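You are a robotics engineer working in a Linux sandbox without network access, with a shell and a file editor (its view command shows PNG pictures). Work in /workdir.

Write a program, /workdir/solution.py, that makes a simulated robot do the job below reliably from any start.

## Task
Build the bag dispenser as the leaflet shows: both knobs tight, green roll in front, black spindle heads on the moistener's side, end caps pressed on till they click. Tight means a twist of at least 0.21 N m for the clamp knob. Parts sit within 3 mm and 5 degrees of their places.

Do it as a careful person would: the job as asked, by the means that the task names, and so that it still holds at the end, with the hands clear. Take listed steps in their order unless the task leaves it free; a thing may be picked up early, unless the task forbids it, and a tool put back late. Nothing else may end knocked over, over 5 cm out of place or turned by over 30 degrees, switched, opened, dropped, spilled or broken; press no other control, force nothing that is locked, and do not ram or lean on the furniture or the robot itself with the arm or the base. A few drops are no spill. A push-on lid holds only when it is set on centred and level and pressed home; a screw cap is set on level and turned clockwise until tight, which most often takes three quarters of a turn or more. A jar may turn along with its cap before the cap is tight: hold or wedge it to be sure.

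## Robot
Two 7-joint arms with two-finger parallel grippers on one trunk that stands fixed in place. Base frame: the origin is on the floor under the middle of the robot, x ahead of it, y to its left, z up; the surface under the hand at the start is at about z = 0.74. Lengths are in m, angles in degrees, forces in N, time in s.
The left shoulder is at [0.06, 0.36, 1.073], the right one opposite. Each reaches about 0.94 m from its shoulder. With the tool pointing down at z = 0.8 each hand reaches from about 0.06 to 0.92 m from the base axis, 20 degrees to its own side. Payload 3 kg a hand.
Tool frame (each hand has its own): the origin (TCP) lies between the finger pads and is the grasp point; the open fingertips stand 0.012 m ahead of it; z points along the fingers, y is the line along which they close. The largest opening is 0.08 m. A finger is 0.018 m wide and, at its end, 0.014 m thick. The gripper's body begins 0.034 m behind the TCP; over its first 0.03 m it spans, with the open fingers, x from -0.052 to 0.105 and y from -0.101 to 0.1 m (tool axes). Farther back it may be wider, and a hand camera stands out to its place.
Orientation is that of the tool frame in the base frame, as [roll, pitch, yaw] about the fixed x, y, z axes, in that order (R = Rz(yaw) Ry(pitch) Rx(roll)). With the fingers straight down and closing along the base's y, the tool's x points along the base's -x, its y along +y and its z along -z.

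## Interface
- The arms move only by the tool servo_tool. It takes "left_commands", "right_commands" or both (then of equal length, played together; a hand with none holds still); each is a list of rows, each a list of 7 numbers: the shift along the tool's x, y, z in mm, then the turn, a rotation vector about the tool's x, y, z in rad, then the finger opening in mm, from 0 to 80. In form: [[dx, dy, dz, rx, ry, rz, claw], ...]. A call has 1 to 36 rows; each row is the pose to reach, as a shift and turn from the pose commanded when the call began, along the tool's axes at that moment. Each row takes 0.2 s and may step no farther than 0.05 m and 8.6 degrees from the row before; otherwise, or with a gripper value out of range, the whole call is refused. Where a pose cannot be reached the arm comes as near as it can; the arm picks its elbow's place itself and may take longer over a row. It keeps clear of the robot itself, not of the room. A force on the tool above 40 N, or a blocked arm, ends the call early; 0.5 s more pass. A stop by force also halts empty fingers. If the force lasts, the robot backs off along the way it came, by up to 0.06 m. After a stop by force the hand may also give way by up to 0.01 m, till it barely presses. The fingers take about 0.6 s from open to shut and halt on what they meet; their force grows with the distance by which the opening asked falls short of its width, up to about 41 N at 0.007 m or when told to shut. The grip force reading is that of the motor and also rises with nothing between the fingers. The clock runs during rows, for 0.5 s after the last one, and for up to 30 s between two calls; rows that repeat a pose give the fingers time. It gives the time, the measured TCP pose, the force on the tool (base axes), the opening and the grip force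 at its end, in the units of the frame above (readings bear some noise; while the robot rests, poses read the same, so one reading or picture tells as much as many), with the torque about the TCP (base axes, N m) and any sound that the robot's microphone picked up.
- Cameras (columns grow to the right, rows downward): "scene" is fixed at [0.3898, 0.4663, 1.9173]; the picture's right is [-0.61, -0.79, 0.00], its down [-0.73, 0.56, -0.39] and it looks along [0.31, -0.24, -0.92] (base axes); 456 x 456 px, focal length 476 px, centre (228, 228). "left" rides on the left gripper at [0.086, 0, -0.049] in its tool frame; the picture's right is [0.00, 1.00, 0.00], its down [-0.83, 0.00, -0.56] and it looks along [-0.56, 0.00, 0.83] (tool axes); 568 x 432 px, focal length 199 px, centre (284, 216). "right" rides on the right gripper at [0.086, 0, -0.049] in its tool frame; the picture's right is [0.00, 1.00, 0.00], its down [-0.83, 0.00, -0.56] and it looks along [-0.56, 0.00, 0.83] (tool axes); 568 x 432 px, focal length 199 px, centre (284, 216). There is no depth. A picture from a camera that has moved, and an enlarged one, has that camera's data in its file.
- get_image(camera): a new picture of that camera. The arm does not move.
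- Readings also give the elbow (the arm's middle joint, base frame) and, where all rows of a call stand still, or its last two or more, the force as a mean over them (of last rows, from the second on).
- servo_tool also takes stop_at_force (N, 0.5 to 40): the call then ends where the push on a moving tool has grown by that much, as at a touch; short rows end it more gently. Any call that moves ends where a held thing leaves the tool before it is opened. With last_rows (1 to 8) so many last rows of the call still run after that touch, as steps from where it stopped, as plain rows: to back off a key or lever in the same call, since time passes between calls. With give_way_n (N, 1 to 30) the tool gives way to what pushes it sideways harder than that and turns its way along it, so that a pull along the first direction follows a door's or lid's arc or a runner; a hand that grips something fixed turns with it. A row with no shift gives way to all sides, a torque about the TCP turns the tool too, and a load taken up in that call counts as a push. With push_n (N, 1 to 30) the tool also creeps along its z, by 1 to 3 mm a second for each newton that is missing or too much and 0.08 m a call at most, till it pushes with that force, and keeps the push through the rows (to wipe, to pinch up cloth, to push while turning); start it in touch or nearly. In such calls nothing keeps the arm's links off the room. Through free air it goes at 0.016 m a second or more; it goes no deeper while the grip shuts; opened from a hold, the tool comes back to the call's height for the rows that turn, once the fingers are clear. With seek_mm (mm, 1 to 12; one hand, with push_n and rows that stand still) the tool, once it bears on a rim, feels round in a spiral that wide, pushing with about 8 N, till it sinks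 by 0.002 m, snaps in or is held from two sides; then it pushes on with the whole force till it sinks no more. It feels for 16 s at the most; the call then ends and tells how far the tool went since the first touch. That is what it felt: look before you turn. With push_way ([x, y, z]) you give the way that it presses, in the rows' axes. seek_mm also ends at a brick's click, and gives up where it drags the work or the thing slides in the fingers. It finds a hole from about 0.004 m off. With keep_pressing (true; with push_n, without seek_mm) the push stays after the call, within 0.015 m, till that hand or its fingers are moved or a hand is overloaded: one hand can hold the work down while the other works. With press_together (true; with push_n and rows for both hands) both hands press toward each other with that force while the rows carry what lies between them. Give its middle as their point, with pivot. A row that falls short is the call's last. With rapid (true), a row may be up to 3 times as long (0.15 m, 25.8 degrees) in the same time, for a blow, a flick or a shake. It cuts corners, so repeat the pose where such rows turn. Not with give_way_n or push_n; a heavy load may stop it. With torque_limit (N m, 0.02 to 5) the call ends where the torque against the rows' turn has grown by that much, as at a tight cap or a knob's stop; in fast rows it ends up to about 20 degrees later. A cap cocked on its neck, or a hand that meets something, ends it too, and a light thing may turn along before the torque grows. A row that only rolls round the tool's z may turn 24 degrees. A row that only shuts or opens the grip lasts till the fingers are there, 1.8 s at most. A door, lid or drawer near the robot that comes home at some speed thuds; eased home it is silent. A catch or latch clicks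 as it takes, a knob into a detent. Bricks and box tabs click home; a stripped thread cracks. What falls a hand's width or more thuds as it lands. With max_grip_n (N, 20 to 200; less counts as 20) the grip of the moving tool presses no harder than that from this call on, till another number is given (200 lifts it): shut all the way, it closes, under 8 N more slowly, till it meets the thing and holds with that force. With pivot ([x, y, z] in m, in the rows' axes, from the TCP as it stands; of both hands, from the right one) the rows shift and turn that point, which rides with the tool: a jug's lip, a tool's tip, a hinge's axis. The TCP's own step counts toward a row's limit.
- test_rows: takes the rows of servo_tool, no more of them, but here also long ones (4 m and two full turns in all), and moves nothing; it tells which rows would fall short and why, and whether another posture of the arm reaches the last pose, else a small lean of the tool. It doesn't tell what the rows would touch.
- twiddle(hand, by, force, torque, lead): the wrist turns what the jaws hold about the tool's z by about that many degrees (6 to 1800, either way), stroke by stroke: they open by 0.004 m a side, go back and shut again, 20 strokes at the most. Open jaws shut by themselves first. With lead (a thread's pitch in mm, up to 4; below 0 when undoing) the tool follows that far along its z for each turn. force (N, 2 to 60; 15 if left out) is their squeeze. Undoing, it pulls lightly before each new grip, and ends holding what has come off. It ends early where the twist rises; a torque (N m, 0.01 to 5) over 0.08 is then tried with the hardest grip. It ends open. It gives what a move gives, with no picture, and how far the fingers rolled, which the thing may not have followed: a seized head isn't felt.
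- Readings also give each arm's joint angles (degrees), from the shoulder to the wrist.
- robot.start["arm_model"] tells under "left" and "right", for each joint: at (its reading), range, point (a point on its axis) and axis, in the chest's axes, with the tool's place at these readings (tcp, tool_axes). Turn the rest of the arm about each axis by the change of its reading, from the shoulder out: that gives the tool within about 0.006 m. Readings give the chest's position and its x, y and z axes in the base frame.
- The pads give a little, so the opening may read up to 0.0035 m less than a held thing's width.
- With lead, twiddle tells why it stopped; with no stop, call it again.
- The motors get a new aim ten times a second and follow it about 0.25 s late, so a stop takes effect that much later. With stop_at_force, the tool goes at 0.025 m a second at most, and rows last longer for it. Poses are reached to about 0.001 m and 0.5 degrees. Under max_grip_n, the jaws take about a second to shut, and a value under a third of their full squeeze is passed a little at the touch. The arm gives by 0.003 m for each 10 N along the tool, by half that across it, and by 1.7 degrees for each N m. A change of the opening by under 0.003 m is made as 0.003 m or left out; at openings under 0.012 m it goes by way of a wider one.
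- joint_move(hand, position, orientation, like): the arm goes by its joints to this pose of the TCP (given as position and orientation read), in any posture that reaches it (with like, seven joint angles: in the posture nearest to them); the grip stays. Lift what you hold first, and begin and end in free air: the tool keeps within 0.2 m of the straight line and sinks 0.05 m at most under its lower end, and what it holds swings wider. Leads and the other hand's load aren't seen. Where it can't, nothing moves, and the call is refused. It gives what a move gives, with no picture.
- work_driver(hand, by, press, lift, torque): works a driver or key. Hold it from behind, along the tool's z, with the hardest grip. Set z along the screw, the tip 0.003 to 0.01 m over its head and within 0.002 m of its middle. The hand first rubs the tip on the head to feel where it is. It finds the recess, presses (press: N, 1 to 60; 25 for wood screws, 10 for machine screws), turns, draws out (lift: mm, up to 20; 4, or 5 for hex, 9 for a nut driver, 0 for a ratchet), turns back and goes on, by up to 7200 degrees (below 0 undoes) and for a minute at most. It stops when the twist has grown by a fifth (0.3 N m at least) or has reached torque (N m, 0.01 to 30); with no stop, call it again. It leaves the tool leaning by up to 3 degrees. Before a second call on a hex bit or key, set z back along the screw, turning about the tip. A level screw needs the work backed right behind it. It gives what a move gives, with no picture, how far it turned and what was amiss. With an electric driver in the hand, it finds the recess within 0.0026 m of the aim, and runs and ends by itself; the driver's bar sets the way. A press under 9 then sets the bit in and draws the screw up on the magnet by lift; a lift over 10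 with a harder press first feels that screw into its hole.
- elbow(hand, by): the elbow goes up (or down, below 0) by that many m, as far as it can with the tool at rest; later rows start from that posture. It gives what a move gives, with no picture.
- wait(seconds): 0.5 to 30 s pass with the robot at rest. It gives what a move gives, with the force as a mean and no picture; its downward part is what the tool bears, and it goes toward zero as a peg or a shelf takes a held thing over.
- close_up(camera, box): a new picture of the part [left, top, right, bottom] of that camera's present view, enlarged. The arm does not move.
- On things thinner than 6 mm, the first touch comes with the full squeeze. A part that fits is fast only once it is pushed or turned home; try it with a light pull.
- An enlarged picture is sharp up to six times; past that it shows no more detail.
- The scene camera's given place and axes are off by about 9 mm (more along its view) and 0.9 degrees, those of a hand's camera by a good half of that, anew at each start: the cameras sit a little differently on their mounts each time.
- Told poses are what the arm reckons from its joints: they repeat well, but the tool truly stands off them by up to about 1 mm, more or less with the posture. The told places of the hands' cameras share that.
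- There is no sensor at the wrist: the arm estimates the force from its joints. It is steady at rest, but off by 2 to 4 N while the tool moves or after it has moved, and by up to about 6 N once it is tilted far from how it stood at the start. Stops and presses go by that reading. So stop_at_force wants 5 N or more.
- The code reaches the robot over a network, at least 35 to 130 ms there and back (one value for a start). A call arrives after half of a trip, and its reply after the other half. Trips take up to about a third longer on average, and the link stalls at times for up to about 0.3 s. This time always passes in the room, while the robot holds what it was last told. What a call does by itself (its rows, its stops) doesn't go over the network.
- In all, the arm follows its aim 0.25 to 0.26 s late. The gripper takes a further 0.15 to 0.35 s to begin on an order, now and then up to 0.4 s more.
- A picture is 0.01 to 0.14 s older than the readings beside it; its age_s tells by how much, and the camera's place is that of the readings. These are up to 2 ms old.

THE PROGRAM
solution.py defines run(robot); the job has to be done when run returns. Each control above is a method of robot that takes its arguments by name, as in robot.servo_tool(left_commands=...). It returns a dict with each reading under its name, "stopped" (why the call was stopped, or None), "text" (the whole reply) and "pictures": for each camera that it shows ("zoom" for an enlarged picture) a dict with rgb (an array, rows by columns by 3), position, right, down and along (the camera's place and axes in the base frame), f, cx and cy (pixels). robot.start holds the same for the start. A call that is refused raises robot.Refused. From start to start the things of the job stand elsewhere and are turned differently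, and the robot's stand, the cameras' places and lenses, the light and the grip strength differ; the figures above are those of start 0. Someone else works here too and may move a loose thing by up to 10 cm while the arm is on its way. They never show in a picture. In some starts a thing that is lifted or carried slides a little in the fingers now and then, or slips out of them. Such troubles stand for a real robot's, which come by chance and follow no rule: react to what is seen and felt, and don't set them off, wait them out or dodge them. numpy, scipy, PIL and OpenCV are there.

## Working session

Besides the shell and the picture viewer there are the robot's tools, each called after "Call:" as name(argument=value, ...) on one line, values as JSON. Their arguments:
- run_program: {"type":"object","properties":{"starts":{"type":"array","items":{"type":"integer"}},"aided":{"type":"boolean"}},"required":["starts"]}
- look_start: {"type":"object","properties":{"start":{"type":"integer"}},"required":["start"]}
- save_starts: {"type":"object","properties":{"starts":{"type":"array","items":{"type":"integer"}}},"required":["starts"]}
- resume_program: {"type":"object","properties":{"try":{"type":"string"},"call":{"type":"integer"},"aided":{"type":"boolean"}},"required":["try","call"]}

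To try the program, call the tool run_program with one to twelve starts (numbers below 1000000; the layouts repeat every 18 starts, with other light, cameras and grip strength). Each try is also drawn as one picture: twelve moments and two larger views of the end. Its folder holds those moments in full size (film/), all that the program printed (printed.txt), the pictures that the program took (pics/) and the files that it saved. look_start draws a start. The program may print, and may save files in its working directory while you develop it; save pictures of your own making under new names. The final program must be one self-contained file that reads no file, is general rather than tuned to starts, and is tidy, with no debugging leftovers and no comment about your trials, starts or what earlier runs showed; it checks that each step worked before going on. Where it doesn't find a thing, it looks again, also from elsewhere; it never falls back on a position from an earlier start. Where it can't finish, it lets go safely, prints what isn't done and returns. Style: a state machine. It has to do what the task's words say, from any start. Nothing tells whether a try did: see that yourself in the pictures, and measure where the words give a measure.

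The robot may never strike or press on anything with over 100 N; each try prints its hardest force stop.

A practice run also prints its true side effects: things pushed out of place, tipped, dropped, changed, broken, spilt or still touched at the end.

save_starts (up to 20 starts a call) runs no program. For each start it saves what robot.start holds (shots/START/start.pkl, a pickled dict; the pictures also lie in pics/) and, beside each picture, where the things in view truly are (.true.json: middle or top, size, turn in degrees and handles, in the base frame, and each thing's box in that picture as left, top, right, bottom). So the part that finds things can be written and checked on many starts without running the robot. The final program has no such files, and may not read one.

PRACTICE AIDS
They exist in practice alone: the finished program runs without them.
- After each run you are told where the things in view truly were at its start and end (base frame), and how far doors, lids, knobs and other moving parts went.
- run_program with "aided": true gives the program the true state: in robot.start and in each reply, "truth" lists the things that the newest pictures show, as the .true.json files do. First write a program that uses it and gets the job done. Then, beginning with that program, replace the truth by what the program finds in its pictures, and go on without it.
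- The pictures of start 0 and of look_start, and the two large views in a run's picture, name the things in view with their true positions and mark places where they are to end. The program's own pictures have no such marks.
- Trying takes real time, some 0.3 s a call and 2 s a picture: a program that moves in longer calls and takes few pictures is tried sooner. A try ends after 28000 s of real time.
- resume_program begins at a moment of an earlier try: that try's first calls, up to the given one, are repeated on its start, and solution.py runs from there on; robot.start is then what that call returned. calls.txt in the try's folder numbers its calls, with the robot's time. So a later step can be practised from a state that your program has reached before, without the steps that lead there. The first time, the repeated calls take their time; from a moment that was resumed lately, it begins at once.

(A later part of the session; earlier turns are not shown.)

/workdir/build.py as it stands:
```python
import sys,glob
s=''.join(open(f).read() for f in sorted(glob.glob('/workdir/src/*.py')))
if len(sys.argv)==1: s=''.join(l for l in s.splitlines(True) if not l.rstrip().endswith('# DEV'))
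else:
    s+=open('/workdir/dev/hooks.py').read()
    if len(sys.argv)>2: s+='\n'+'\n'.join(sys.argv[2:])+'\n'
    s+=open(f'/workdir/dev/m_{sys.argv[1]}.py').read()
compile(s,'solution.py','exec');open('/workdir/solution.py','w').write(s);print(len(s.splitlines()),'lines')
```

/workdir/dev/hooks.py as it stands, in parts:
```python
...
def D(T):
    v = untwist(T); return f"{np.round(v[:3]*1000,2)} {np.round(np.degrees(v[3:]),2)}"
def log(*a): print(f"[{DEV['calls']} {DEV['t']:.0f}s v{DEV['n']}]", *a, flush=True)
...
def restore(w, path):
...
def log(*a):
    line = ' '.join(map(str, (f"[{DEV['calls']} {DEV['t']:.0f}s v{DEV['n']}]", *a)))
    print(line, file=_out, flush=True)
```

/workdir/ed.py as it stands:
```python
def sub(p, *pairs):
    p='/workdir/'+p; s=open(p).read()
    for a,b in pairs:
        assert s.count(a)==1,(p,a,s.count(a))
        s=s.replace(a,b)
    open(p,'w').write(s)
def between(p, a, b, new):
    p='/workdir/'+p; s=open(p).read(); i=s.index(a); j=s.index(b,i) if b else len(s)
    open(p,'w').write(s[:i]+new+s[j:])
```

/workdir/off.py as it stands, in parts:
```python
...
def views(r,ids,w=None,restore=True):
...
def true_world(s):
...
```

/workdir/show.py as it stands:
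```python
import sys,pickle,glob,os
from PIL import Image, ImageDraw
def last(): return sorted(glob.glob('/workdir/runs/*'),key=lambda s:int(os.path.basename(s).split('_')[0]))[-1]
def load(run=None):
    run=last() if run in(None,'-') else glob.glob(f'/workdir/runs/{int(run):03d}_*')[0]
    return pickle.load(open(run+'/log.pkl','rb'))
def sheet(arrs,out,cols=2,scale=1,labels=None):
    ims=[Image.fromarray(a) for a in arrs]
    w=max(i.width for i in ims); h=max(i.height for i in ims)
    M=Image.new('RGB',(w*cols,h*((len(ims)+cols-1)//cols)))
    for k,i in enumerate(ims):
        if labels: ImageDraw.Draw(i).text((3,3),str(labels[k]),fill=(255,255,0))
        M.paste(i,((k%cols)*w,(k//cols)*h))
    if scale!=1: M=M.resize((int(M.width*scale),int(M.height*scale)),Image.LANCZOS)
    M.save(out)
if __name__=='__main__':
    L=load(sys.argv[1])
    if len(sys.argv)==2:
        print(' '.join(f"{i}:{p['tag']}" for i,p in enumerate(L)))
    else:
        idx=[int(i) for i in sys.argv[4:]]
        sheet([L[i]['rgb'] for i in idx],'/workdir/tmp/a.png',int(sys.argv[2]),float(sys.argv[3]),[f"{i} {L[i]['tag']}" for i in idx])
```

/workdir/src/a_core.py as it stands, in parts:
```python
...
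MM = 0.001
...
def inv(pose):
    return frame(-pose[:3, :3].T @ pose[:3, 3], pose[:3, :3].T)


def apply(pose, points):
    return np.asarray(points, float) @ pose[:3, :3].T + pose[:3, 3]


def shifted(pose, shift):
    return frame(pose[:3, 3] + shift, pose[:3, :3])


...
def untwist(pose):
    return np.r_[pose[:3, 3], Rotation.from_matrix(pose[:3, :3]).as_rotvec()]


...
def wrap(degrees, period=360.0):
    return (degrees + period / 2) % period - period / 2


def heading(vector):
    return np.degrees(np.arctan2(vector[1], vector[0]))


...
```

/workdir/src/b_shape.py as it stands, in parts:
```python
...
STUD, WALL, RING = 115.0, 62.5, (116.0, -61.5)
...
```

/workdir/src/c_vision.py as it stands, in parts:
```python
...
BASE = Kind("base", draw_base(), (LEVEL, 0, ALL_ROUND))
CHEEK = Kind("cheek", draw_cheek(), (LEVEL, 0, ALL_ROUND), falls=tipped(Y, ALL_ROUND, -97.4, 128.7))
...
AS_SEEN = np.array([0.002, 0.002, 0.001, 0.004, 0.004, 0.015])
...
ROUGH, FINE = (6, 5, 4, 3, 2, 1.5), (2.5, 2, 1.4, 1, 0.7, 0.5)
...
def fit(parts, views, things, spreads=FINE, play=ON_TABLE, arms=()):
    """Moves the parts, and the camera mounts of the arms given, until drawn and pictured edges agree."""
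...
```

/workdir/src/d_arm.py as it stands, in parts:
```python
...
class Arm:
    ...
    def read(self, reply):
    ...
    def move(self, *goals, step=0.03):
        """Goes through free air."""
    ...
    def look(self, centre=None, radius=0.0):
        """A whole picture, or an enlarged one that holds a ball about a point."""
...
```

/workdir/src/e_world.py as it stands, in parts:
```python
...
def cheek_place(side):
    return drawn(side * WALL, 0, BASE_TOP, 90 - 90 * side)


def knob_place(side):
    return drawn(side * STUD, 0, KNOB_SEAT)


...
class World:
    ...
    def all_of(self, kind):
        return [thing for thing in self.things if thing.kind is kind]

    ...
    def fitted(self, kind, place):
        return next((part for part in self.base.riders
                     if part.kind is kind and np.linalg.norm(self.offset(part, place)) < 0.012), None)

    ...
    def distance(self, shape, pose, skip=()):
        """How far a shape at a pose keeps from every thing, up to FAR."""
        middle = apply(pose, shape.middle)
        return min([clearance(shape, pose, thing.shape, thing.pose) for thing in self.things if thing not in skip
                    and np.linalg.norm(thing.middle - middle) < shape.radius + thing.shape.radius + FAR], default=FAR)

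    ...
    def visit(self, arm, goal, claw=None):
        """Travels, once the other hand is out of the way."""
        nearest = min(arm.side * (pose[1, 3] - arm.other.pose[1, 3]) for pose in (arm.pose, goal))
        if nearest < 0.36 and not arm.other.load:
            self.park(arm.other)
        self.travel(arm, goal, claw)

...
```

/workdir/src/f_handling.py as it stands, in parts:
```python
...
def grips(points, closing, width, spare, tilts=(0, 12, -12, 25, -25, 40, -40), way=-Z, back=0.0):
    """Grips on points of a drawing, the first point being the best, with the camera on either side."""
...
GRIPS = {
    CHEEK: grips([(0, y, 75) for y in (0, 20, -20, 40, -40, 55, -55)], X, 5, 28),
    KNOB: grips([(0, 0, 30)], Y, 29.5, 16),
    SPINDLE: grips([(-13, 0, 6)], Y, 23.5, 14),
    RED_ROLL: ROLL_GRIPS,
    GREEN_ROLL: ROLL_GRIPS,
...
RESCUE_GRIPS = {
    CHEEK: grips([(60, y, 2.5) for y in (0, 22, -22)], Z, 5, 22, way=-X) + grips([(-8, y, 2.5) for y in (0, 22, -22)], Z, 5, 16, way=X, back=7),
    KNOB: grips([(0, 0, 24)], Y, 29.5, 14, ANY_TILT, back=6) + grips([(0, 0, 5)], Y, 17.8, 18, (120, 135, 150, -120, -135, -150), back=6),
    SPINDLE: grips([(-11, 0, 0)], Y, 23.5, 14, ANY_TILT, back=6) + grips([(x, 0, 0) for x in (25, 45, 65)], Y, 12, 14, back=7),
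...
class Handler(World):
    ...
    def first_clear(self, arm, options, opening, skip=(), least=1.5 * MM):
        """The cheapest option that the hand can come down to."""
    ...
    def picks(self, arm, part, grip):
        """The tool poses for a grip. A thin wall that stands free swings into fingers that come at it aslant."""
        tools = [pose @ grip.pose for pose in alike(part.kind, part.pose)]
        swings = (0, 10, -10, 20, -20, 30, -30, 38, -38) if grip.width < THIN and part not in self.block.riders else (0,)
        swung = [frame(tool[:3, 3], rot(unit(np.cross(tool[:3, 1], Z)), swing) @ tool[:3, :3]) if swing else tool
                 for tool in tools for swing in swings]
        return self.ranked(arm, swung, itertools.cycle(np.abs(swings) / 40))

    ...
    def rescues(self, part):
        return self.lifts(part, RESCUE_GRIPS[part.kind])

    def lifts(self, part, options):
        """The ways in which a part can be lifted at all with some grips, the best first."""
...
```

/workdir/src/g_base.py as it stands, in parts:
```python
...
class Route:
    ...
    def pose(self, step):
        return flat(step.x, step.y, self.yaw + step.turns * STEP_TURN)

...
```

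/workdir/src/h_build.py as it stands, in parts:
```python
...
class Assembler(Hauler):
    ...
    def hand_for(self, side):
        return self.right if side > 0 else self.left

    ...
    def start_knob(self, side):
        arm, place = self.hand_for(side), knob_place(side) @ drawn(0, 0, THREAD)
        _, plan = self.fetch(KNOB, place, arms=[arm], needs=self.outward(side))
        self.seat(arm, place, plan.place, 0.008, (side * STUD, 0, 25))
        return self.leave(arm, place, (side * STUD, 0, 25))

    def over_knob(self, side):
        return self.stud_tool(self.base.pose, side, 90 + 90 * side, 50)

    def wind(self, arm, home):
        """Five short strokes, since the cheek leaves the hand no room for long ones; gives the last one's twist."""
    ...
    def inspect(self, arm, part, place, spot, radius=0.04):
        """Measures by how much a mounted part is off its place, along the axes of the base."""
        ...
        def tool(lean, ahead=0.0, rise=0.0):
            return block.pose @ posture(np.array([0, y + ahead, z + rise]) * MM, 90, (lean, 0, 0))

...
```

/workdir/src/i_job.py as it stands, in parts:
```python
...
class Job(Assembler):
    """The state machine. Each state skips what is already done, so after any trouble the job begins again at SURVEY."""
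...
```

View /workdir/tmp/a.png

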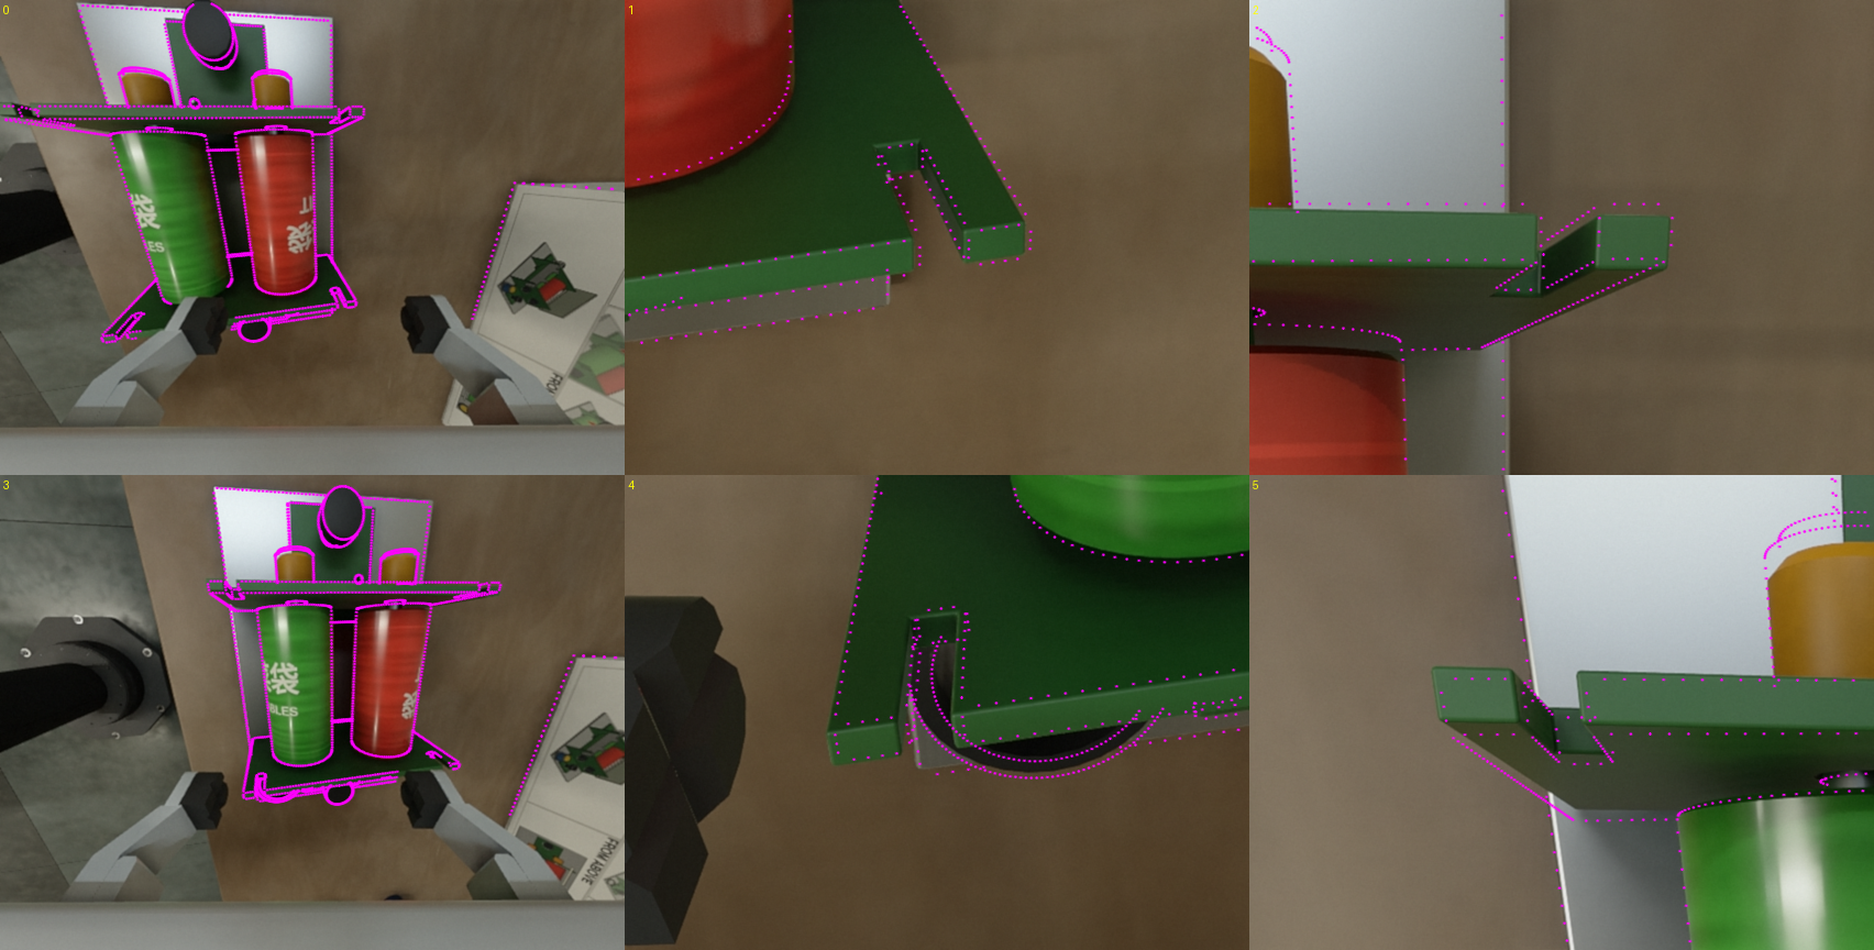

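```bash
cd /workdir && cat > dev/m_x.py <<'EOF'
def run(robot):
    global SWING
    w = Job(robot); restore(w, '/workdir/runs/053_start115/s/87.pkl')
    for a in w.arms: a.read(robot.start)
    def yaw(arm, side, tag):
        c = w.fitted(CHEEK, cheek_place(side)); b = w.base
        vs = [arm.look(), arm.look(apply(b.pose, np.array((side * STUD, 0, 30)) * MM), 0.04)]
        keep = c.pose; riders = b.riders; b.riders = [c]
        before = b.pose
        fit([b], vs, w.things, ROUGH[2:] + FINE[2:], AS_SEEN); b.riders = []
        fit([b, c], vs, w.things, FINE[2:], np.array([.001, .001, 0, 0, 0, .015]))
        d = untwist(inv(b.pose @ cheek_place(side)) @ c.pose)
        log('YAW', side, tag, np.round(d[:2] / MM, 1), round(np.degrees(d[5]), 2), 'base', D(inv(before) @ b.pose), 'knob', knob and round(w.inspect(arm, knob, knob_place(side), (side * STUD, 0, 30))[2] / MM, 1) if False else '')
        b.pose = before; b.riders = riders; c.pose = keep
    for side in (1, -1):
        arm = w.hand_for(side)
        knob = w.start_knob(side)
        w.visit(arm, shifted(w.over_knob(side), 0.03 * Z), 42)
        w.inspect(arm, knob, knob_place(side), (side * STUD, 0, 30))
        arm.move(shifted(w.over_knob(side), 0.004 * Z))
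        yaw(arm, side, 'first')
        for up, SWING in ((4, 8), (4, 8), (4, 15), (4, 15), (4, 15), (0, 8), (0, 8), (0, 8), (0, 12), (0, 12), (0, 15), (0, 15), (0, 15)):
            w.wind(arm, shifted(w.over_knob(side), up * MM * Z))
            arm.move(shifted(w.over_knob(side), 0.004 * Z))
            yaw(arm, side, (up, SWING))
        arm.move(shifted(w.over_knob(side), 0.06 * Z), step=0.015)
EOF
python3 build.py x; grep "STATE KNOBS" runs/053_start115/log.txt | head -1
```

```text
2447 lines
[87 191s v26] STATE KNOBS
```

Call:
resume_program(try="053_start115", call=87)

```text
start 115: the program ran to its end; ended at 727 s after 220 calls; force stops 0; side effects: none; picture: runs/057_start115/film.png
truly, at the start (base frame, m): dispenser base middle [0.731, 0.119, 0.754], turned -99.0 degrees; dispenser cheek middle [0.877, -0.107, 0.782], turned 89.0 degrees; dispenser cheek middle [0.967, 0.295, 0.782], turned -22.0 degrees; green produce roll middle [0.636, 0.418, 0.765], turned 166.0 degrees; roll spindle middle [0.653, -0.325, 0.766], turned -169.0 degrees; red produce roll middle [0.717, 0.428, 0.765], turned 179.0 degrees; roll spindle middle [0.712, -0.316, 0.766], turned -169.0 degrees; tongue bar middle [0.837, 0.518, 0.771], turned -118.0 degrees; notice plate middle [0.886, 0.491, 0.785], turned -118.0 degrees; finger moistener middle [0.819, -0.279, 0.756], turned 111.0 degrees; clamp knob middle [0.636, -0.134, 0.755], turned -101.0 degrees; clamp knob middle [0.723, -0.137, 0.755], turned -73.0 degrees; end cap middle [0.722, 0.574, 0.751], turned 158.0 degrees; end cap middle [0.595, 0.508, 0.751], turned 159.0 degrees; spindle rest middle [0.681, -0.308, 0.754], turned -82.0 degrees; plate block middle [0.862, 0.504,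 0.75], turned -118.0 degrees
truly, at the end (base frame, m): dispenser base middle [0.703, 0.124, 0.754], turned -88.0 degrees; dispenser cheek middle [0.7, 0.215, 0.79], turned 91.0 degrees; dispenser cheek middle [0.705, 0.033, 0.79], turned -87.0 degrees; green produce roll middle [0.636, 0.418, 0.765], turned 166.0 degrees; roll spindle middle [0.653, -0.325, 0.766], turned -169.0 degrees; red produce roll middle [0.717, 0.428, 0.765], turned 179.0 degrees; roll spindle middle [0.712, -0.316, 0.766], turned -169.0 degrees; tongue bar middle [0.837, 0.518, 0.771], turned -118.0 degrees; notice plate middle [0.886, 0.491, 0.785], turned -118.0 degrees; finger moistener middle [0.819, -0.279, 0.756], turned 111.0 degrees; clamp knob middle [0.699, 0.239, 0.771], turned 169.0 degrees; clamp knob middle [0.706, 0.009, 0.771], turned -167.0 degrees; end cap middle [0.722, 0.574, 0.751], turned 158.0 degrees; end cap middle [0.595, 0.508, 0.751], turned 159.0 degrees; bread bag roll middle [0.674, -0.637, 0.762], turned 0.0 degrees; snack bag roll middle [0.674, -0.712, 0.762], turned 0.0 degrees
```

```bash
cd /workdir && grep "YAW\|missed" runs/057_start115/log.txt | cut -c1-130; cat src/g_base.py | sed -n 1,200p | grep -n "def stud_tool" -A8
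```

```text
[117 226s v12] YAW 1 first [ 0.3 -0.3] 0.5 base [ 0.08 -0.21 -0.03] [ 0.12  0.01 -0.1 ] knob 
[123 243s v14] YAW 1 (4, 8) [ 0.3 -0.3] 0.48 base [-0.1   0.07  0.1 ] [ 0.13 -0.   -0.17] knob 
[129 260s v16] YAW 1 (4, 8) [ 0.4 -0.2] 0.41 base [ 0.08 -0.    0.08] [ 0.13  0.   -0.06] knob 
[135 279s v18] YAW 1 (4, 15) [ 0.4 -0.2] 0.42 base [ 0.28 -0.36  0.14] [ 0.13 -0.01 -0.  ] knob 
[141 296s v20] YAW 1 (4, 15) [ 0.3 -0.3] 0.45 base [ 0.01 -0.32  0.18] [ 0.1   0.   -0.06] knob 
[147 313s v22] YAW 1 (4, 15) [ 0.3 -0.4] 0.55 base [ 0.01 -0.04  0.2 ] [ 0.11 -0.   -0.13] knob 
[153 330s v24] YAW 1 (0, 8) [ 0.3 -0.3] 0.51 base [ 0.06 -0.3   0.06] [ 0.14  0.01 -0.05] knob 
[159 346s v26] YAW 1 (0, 8) [ 0.3 -0.4] 0.51 base [0.02 0.15 0.  ] [ 0.13  0.02 -0.14] knob 
[165 364s v28] YAW 1 (0, 8) [ 0.2 -0.4] 0.58 base [ 0.07 -0.03 -0.22] [ 0.1   0.04 -0.15] knob 
[171 381s v30] YAW 1 (0, 12) [ 0.3 -0.1] 0.31 base [ 0.38 -0.35 -0.08] [0.08 0.02 0.  ] knob 
[177 399s v32] YAW 1 (0, 12) [ 0.3 -0.2] 0.38 base [-0.03 -0.12 -0.07] [0.1  0.02 0.05] knob 
[183 417s v34] YAW 1 (0, 15) [ 0.1 -0.5] 0.63 base [ 0.08  0.13 -0.01] [ 0.12  0.01 -0.17] knob 
[189 433s v36] YAW 1 (0, 15) [ 0.4 -0.3] 0.42 base [-0.05 -0.02 -0.04] [ 0.1   0.01 -0.02] knob 
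[195 450s v38] YAW 1 (0, 15) [ 0.4 -0.2] 0.4 base [-0.02 -0.1   0.06] [ 0.11  0.   -0.  ] knob 
[228 502s v50] YAW -1 first [0.1 0.3] -0.15 base [0.36 0.27 0.17] [0.03 0.02 0.04] knob 
[234 520s v52] YAW -1 (4, 8) [ 0.2 -0. ] -0.04 base [0.26 0.21 0.11] [-0.02 -0.03  0.14] knob 
[240 537s v54] YAW -1 (4, 8) [ 0.2 -0. ] -0.08 base [0.19 0.04 0.13] [-0.03 -0.04  0.15] knob 
[246 553s v56] YAW -1 (4, 15) [ 0.1 -0. ] -0.07 base [ 0.   -0.08  0.05] [-0.01 -0.03  0.14] knob 
[252 570s v58] YAW -1 (4, 15) [ 0.1 -0. ] -0.13 base [ 0.05 -0.11  0.04] [-0.02 -0.03  0.25] knob 
[258 586s v60] YAW -1 (4, 15) [ 0.3 -0. ] 0.03 base [ 0.2  -0.17 -0.02] [-0.   -0.03  0.15] knob 
[264 604s v62] YAW -1 (0, 8) [ 0.1 -0. ] -0.16 base [ 0.07 -0.24  0.12] [-0.01 -0.02  0.3 ] knob 
[270 620s v64] YAW -1 (0, 8) [0.1 0. ] -0.11 base [ 0.24 -0.27  0.01] [-0.01 -0.03  0.19] knob 
[276 638s v66] YAW -1 (0, 8) [0.1 0. ] -0.13 base [0.34 0.01 0.01] [-0.01 -0.03  0.31] knob 
[282 655s v68] YAW -1 (0, 12) [0.2 0. ] -0.08 base [ 0.4  -0.14  0.01] [-0.   -0.03  0.26] knob 
[288 672s v70] YAW -1 (0, 12) [0.1 0.1] -0.12 base [ 0.46  0.03 -0.11] [ 0.   -0.04  0.3 ] knob 
[294 690s v72] YAW -1 (0, 15) [0.1 0. ] -0.16 base [ 0.23 -0.49  0.13] [-0.01 -0.04  0.34] knob 
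[300 707s v74] YAW -1 (0, 15) [ 0.2 -0.1] -0.1 base [ 0.6  -0.36  0.07] [-0.02 -0.03  0.45] knob 
[306 725s v76] YAW -1 (0, 15) [ 0.1 -0. ] -0.07 base [ 0.67 -0.74  0.09] [-0.03 -0.04  0.58] knob 
114:    def stud_tool(self, pose, stud, angle, height=26):
115-        """The tool on a stud of the base, turned by an angle against the base."""
116-        return posture(apply(pose, np.array([stud * STUD, 0, height]) * MM), heading(pose[:3, 0]) + angle)
117-
118-    def steps_followed(self, arm, angle, route, leg):
119-        """The leading steps through which one grip on a stud can go."""
120-        tool = self.stud_tool(self.base.pose, leg[0].stud, angle)
121-        if arm.strain(tool) > 1 or self.room(arm, tool, 0.024, [self.base]) < 0.006:
122-            return []
```

```bash
cd /workdir && awk '/STATE CHEEKS/{p=1} /STATE KNOBS/{exit} p' runs/053_start115/log.txt | cut -c1-200 | sed 's/  */ /g; s/stopped in row \([0-9]*\).*/STOP \1/'; cat > t13.py <<'EOF'
# cheek yaw right after it was let go
from off import *
import re
for d in sorted(glob.glob('runs/04[1458]*')+glob.glob('runs/053*')+glob.glob('runs/0[6-9]*')):
    if len(sys.argv)>1 and int(d[5:8])<int(sys.argv[1]):continue
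    r=d[5:8]+'.'+d.split('start')[1]
    try:L=open(d+'/log.txt').read()
    except:continue
    out=[]
    for m in re.finditer(r'v(\d+)\]    left cheek',L):
        i=int(m[1]);w,vs=views(r,[i-2,i-1]);b=w.all_of(BASE)[0]
        c=min(w.all_of(CHEEK),key=lambda c:np.linalg.norm(c.middle-vs[0].tool[:3,3]));side=int(np.sign(apply(inv(b.pose),c.pose[:3,3])[0]))
        b.riders=[c];fit([b],vs,w.things,ROUGH[2:]+FINE[2:],AS_SEEN);b.riders=[]
        fit([b,c],vs,w.things,FINE,np.array([.001,.001,0,0,0,.015]))
        e=untwist(inv(b.pose@cheek_place(side))@c.pose)
        out.append(f'{side}:({side*e[0]/MM:.1f},{np.degrees(e[5]):.2f})')
    if out:print(r,*out,end=' | ')
EOF
python3 t13.py
```

```text
[27 72s v10] STATE CHEEKS
[27 72s v10] take cheek left [940.7 306.2 815. ] [149.4 -10.4 73.4] [705.9 59.5 823. ] [180. -12. 1.4]
[29 76s v11] measure left cheek 0.82 [-0.97 -0.75 0. ] [0. 0. 0.02]
[36 85s v12] measure left cheek held 0.77 [-0.05 1.17 -0.53] [ 0.49 0.04 -0.01]
[39 92s v14] sight base 0.80 [-2.55 0.88 0.91] [0.01 0.06 0.22] cheek 0.81 [0.04 0.25 0.28] [ 0.31 -0.06 -0.07]
[45 97s v16] sight base 0.72 [ 0.03 -0.45 1.14] [ 0. 0.01 -0.1 ] cheek 0.83 [ 0.02 -0.05 -0.02] [-0.02 -0.02 -0. ]
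[50 104s v16] left servo_tool {'stop_at_force': 8} [706.3 61.8 842.5] [179.8 -11.1 1.8] F [ 0.5 0.5 -0.4] M [ 0.05 0.36 -0.01] w 5.1 35.2 | STOP 7
[50 104s v16] short [ 0.13 0.26 18.09]
[51 122s v16] left servo_tool {'push_n': 10, 'seek_mm': 3, 'push_way': [-0.19252196652590742, -0.0034253506263131036, 0.9812866856215282]} [704. 62.5 823.6] [179.5 -11.7 2.5] F [ 2.4 -4.4 8.1
[53 126s v16] missed [-0.95 -2.15 5.45] [ 0.76 -0.1 -0.29] chest axes: [[1.0, 0.0, 0.0], [0.0, 1.0, 0.0], [0.0, 0.0, 1.0]]
[56 127s v18] sight base 0.68 [ 0.23 -0.47 1.05] [ 0.02 -0.11 -0.26] cheek 0.78 [ 0.42 -1.77 -0.81] [-0.01 -0.12 0.67]
[56 127s v18] left cheek [ 0.21 -1.02 -0.85]
[56 127s v18] take cheek right [ 856. -136.2 815. ] [180. 25. 179.3] [682.8 186.4 823.9] [-179.9 25. -178.7]
[60 141s v19] measure right cheek 0.88 [0.56 0.18 0. ] [0. 0. 0.06]
[67 150s v20] measure right cheek held 0.87 [ 0.26 -0.44 0.28] [ 0.24 0.01 -0.05]
[71 158s v22] sight base 0.51 [0.89 0.92 0.37] [-0.08 -0. 0.05] cheek 0.89 [ 0.07 -0.15 -0.05] [ 0.16 -0.01 0.07]
[77 164s v24] sight base 0.57 [ 0.11 -0.02 0.16] [-0.07 -0.06 -0.09] cheek 0.90 [-0.01 0.23 0.03] [-0.07 0.03 0.01]
[82 170s v24] right servo_tool {'stop_at_force': 8} [683.6 185.7 841.9] [ 179.6 25.6 -178.7] F [ 0.7 -0.6 -0.1] M [0.18 0.01 0.03] w 5.1 35.4 | STOP 7
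[82 170s v24] short [-0.47 0.45 19.17]
[83 187s v24] right servo_tool {'push_n': 10, 'seek_mm': 3, 'push_way': [0.4320857488019823, -0.006295927612002505, 0.9018105493825933]} [680.6 185.9 822.7] [-179.9 25.5 -179.7] F [ 0.3 0.6 -0.
[87 191s v26] sight base 0.65 [-0.14 -0.81 0.53] [ 0.09 -0.01 0.08] cheek 0.85 [ 0.08 1.72 -0.14] [-0.28 -0. -1. ]
[87 191s v26] left cheek [ 0.05 -0.8 -0.56]
[87 191s v26] SNAP KNOBS
041.47 1:(0.0,0.03) -1:(0.9,-0.27) | 041.48 1:(-0.1,0.41) -1:(0.0,-0.18) | 041.49 1:(0.0,-0.10) -1:(-0.0,-0.13) | 045.90 1:(-0.0,0.09) -1:(0.5,-0.01) | 045.91 1:(-0.3,0.15) -1:(-0.3,0.08) | 045.92 1:(-0.5,0.15) -1:(0.7,-0.02) | 045.93 1:(0.0,0.11) -1:(0.1,-0.04) | 048.100 1:(-0.2,-0.02) -1:(-0.1,0.07) | 048.101 1:(-0.0,-0.31) -1:(0.4,-0.02) | 048.102 1:(0.1,0.28) | 053.108 1:(-0.2,0.04) -1:(0.2,-0.37) | 053.111 1:(-0.1,0.03) -1:(-0.2,-0.02) | 053.112 1:(-0.1,0.01) -1:(0.4,-0.21) | 053.113 1:(-0.5,-0.00) | 053.114 1:(-0.2,0.10) | 053.115 1:(-0.3,0.88) -1:(0.4,-0.90) | 
```

```bash
cd /workdir && cat > tmp/e.py <<'EOF'
from ed import *
sub('src/f_handling.py',
 ('''    CHEEK: grips([(60, y, 2.5) for y in (0, 22, -22)], Z, 5, 22, way=-X) + grips([(-8, y, 2.5) for y in (0, 22, -22)], Z, 5, 16, way=X, back=7),
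''', '''    CHEEK: (grips([(60, y, 2.5) for y in (0, 22, -22)], Z, 5, 22, way=-X) + grips([(-8, y, 2.5) for y in (0, 22, -22)], Z, 5, 16, way=X, back=7)
            + grips([(0, y, 80) for y in (68, -68, 79, -79)], X, 5, 28, (0, 25, -25, 40, -40, 55, -55))),
'''))
EOF
PYTHONPATH=. python3 tmp/e.py; cat > t14.py <<'EOF'
from off import *
rng=np.random.default_rng(0);n=a=b=0;bad=[]
for lay in range(18):
    w=true_world(lay)
    for c in w.all_of(CHEEK):
        home=c.pose
        for k in range(6):
            ang=rng.uniform(0,2*np.pi);c.pose=shifted(home,rng.uniform(.04,.1)*np.array([np.cos(ang),np.sin(ang),0]))
            if w.distance(c.shape,c.pose,[c])<.003:continue
            n+=1
            if w.lifts(c,GRIPS[CHEEK][::2]+GRIPS[CHEEK][1::2]) if False else any(w.first_clear(arm,w.picks(arm,c,g),g.width+g.spare)[1] is not None for arm in w.arms for g in GRIPS[CHEEK]):a+=1
            elif w.rescues(c):b+=1
            else:
                arm=min(w.arms,key=lambda arm:np.linalg.norm(c.middle-arm.shoulder));o=(c.middle-arm.shoulder)[:2]
                bad.append((lay,round(float(np.linalg.norm(o)),3),round(float(wrap(heading(c.pose[:3,0])-heading(o))))))
        c.pose=home
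print(n,a,b,bad)
EOF
time python3 t14.py
```

```text
112 102 1 [(3, 0.964, -13), (3, 0.986, -7), (3, 0.99, -10), (3, 0.995, -9), (7, 0.948, -16), (7, 0.958, -22), (10, 1.005, 6), (10, 0.953, 8), (11, 1.015, 36)]
real	0m7.402s
user	0m7.498s
sys	0m0.056s
```

```bash
cd /workdir && ls && wc -l src/*.py
```

```text
build.py
cs.py
dev
devlib.py
ed.py
exp1.py
exp2.py
exp3.py
exp4.py
exp5.py
g1.py
g2.py
g3.py
geomfit.py
kin.py
kin2.py
lg.sh
mont.py
moved.py
off.py
old
pics
pl.py
res.sh
runs
shots
show.py
solution.py
src
start0
t1.py
t10.py
t11.py
t12.py
t13.py
t14.py
t2.py
t3.py
t4.py
t5.py
t6.py
t7.py
t8.py
t9.py
tmp
vw.py
    95 src/a_core.py
   317 src/b_shape.py
   418 src/c_vision.py
   183 src/d_arm.py
   297 src/e_world.py
   363 src/f_handling.py
   190 src/g_base.py
   341 src/h_build.py
   148 src/i_job.py
  2352 total
```

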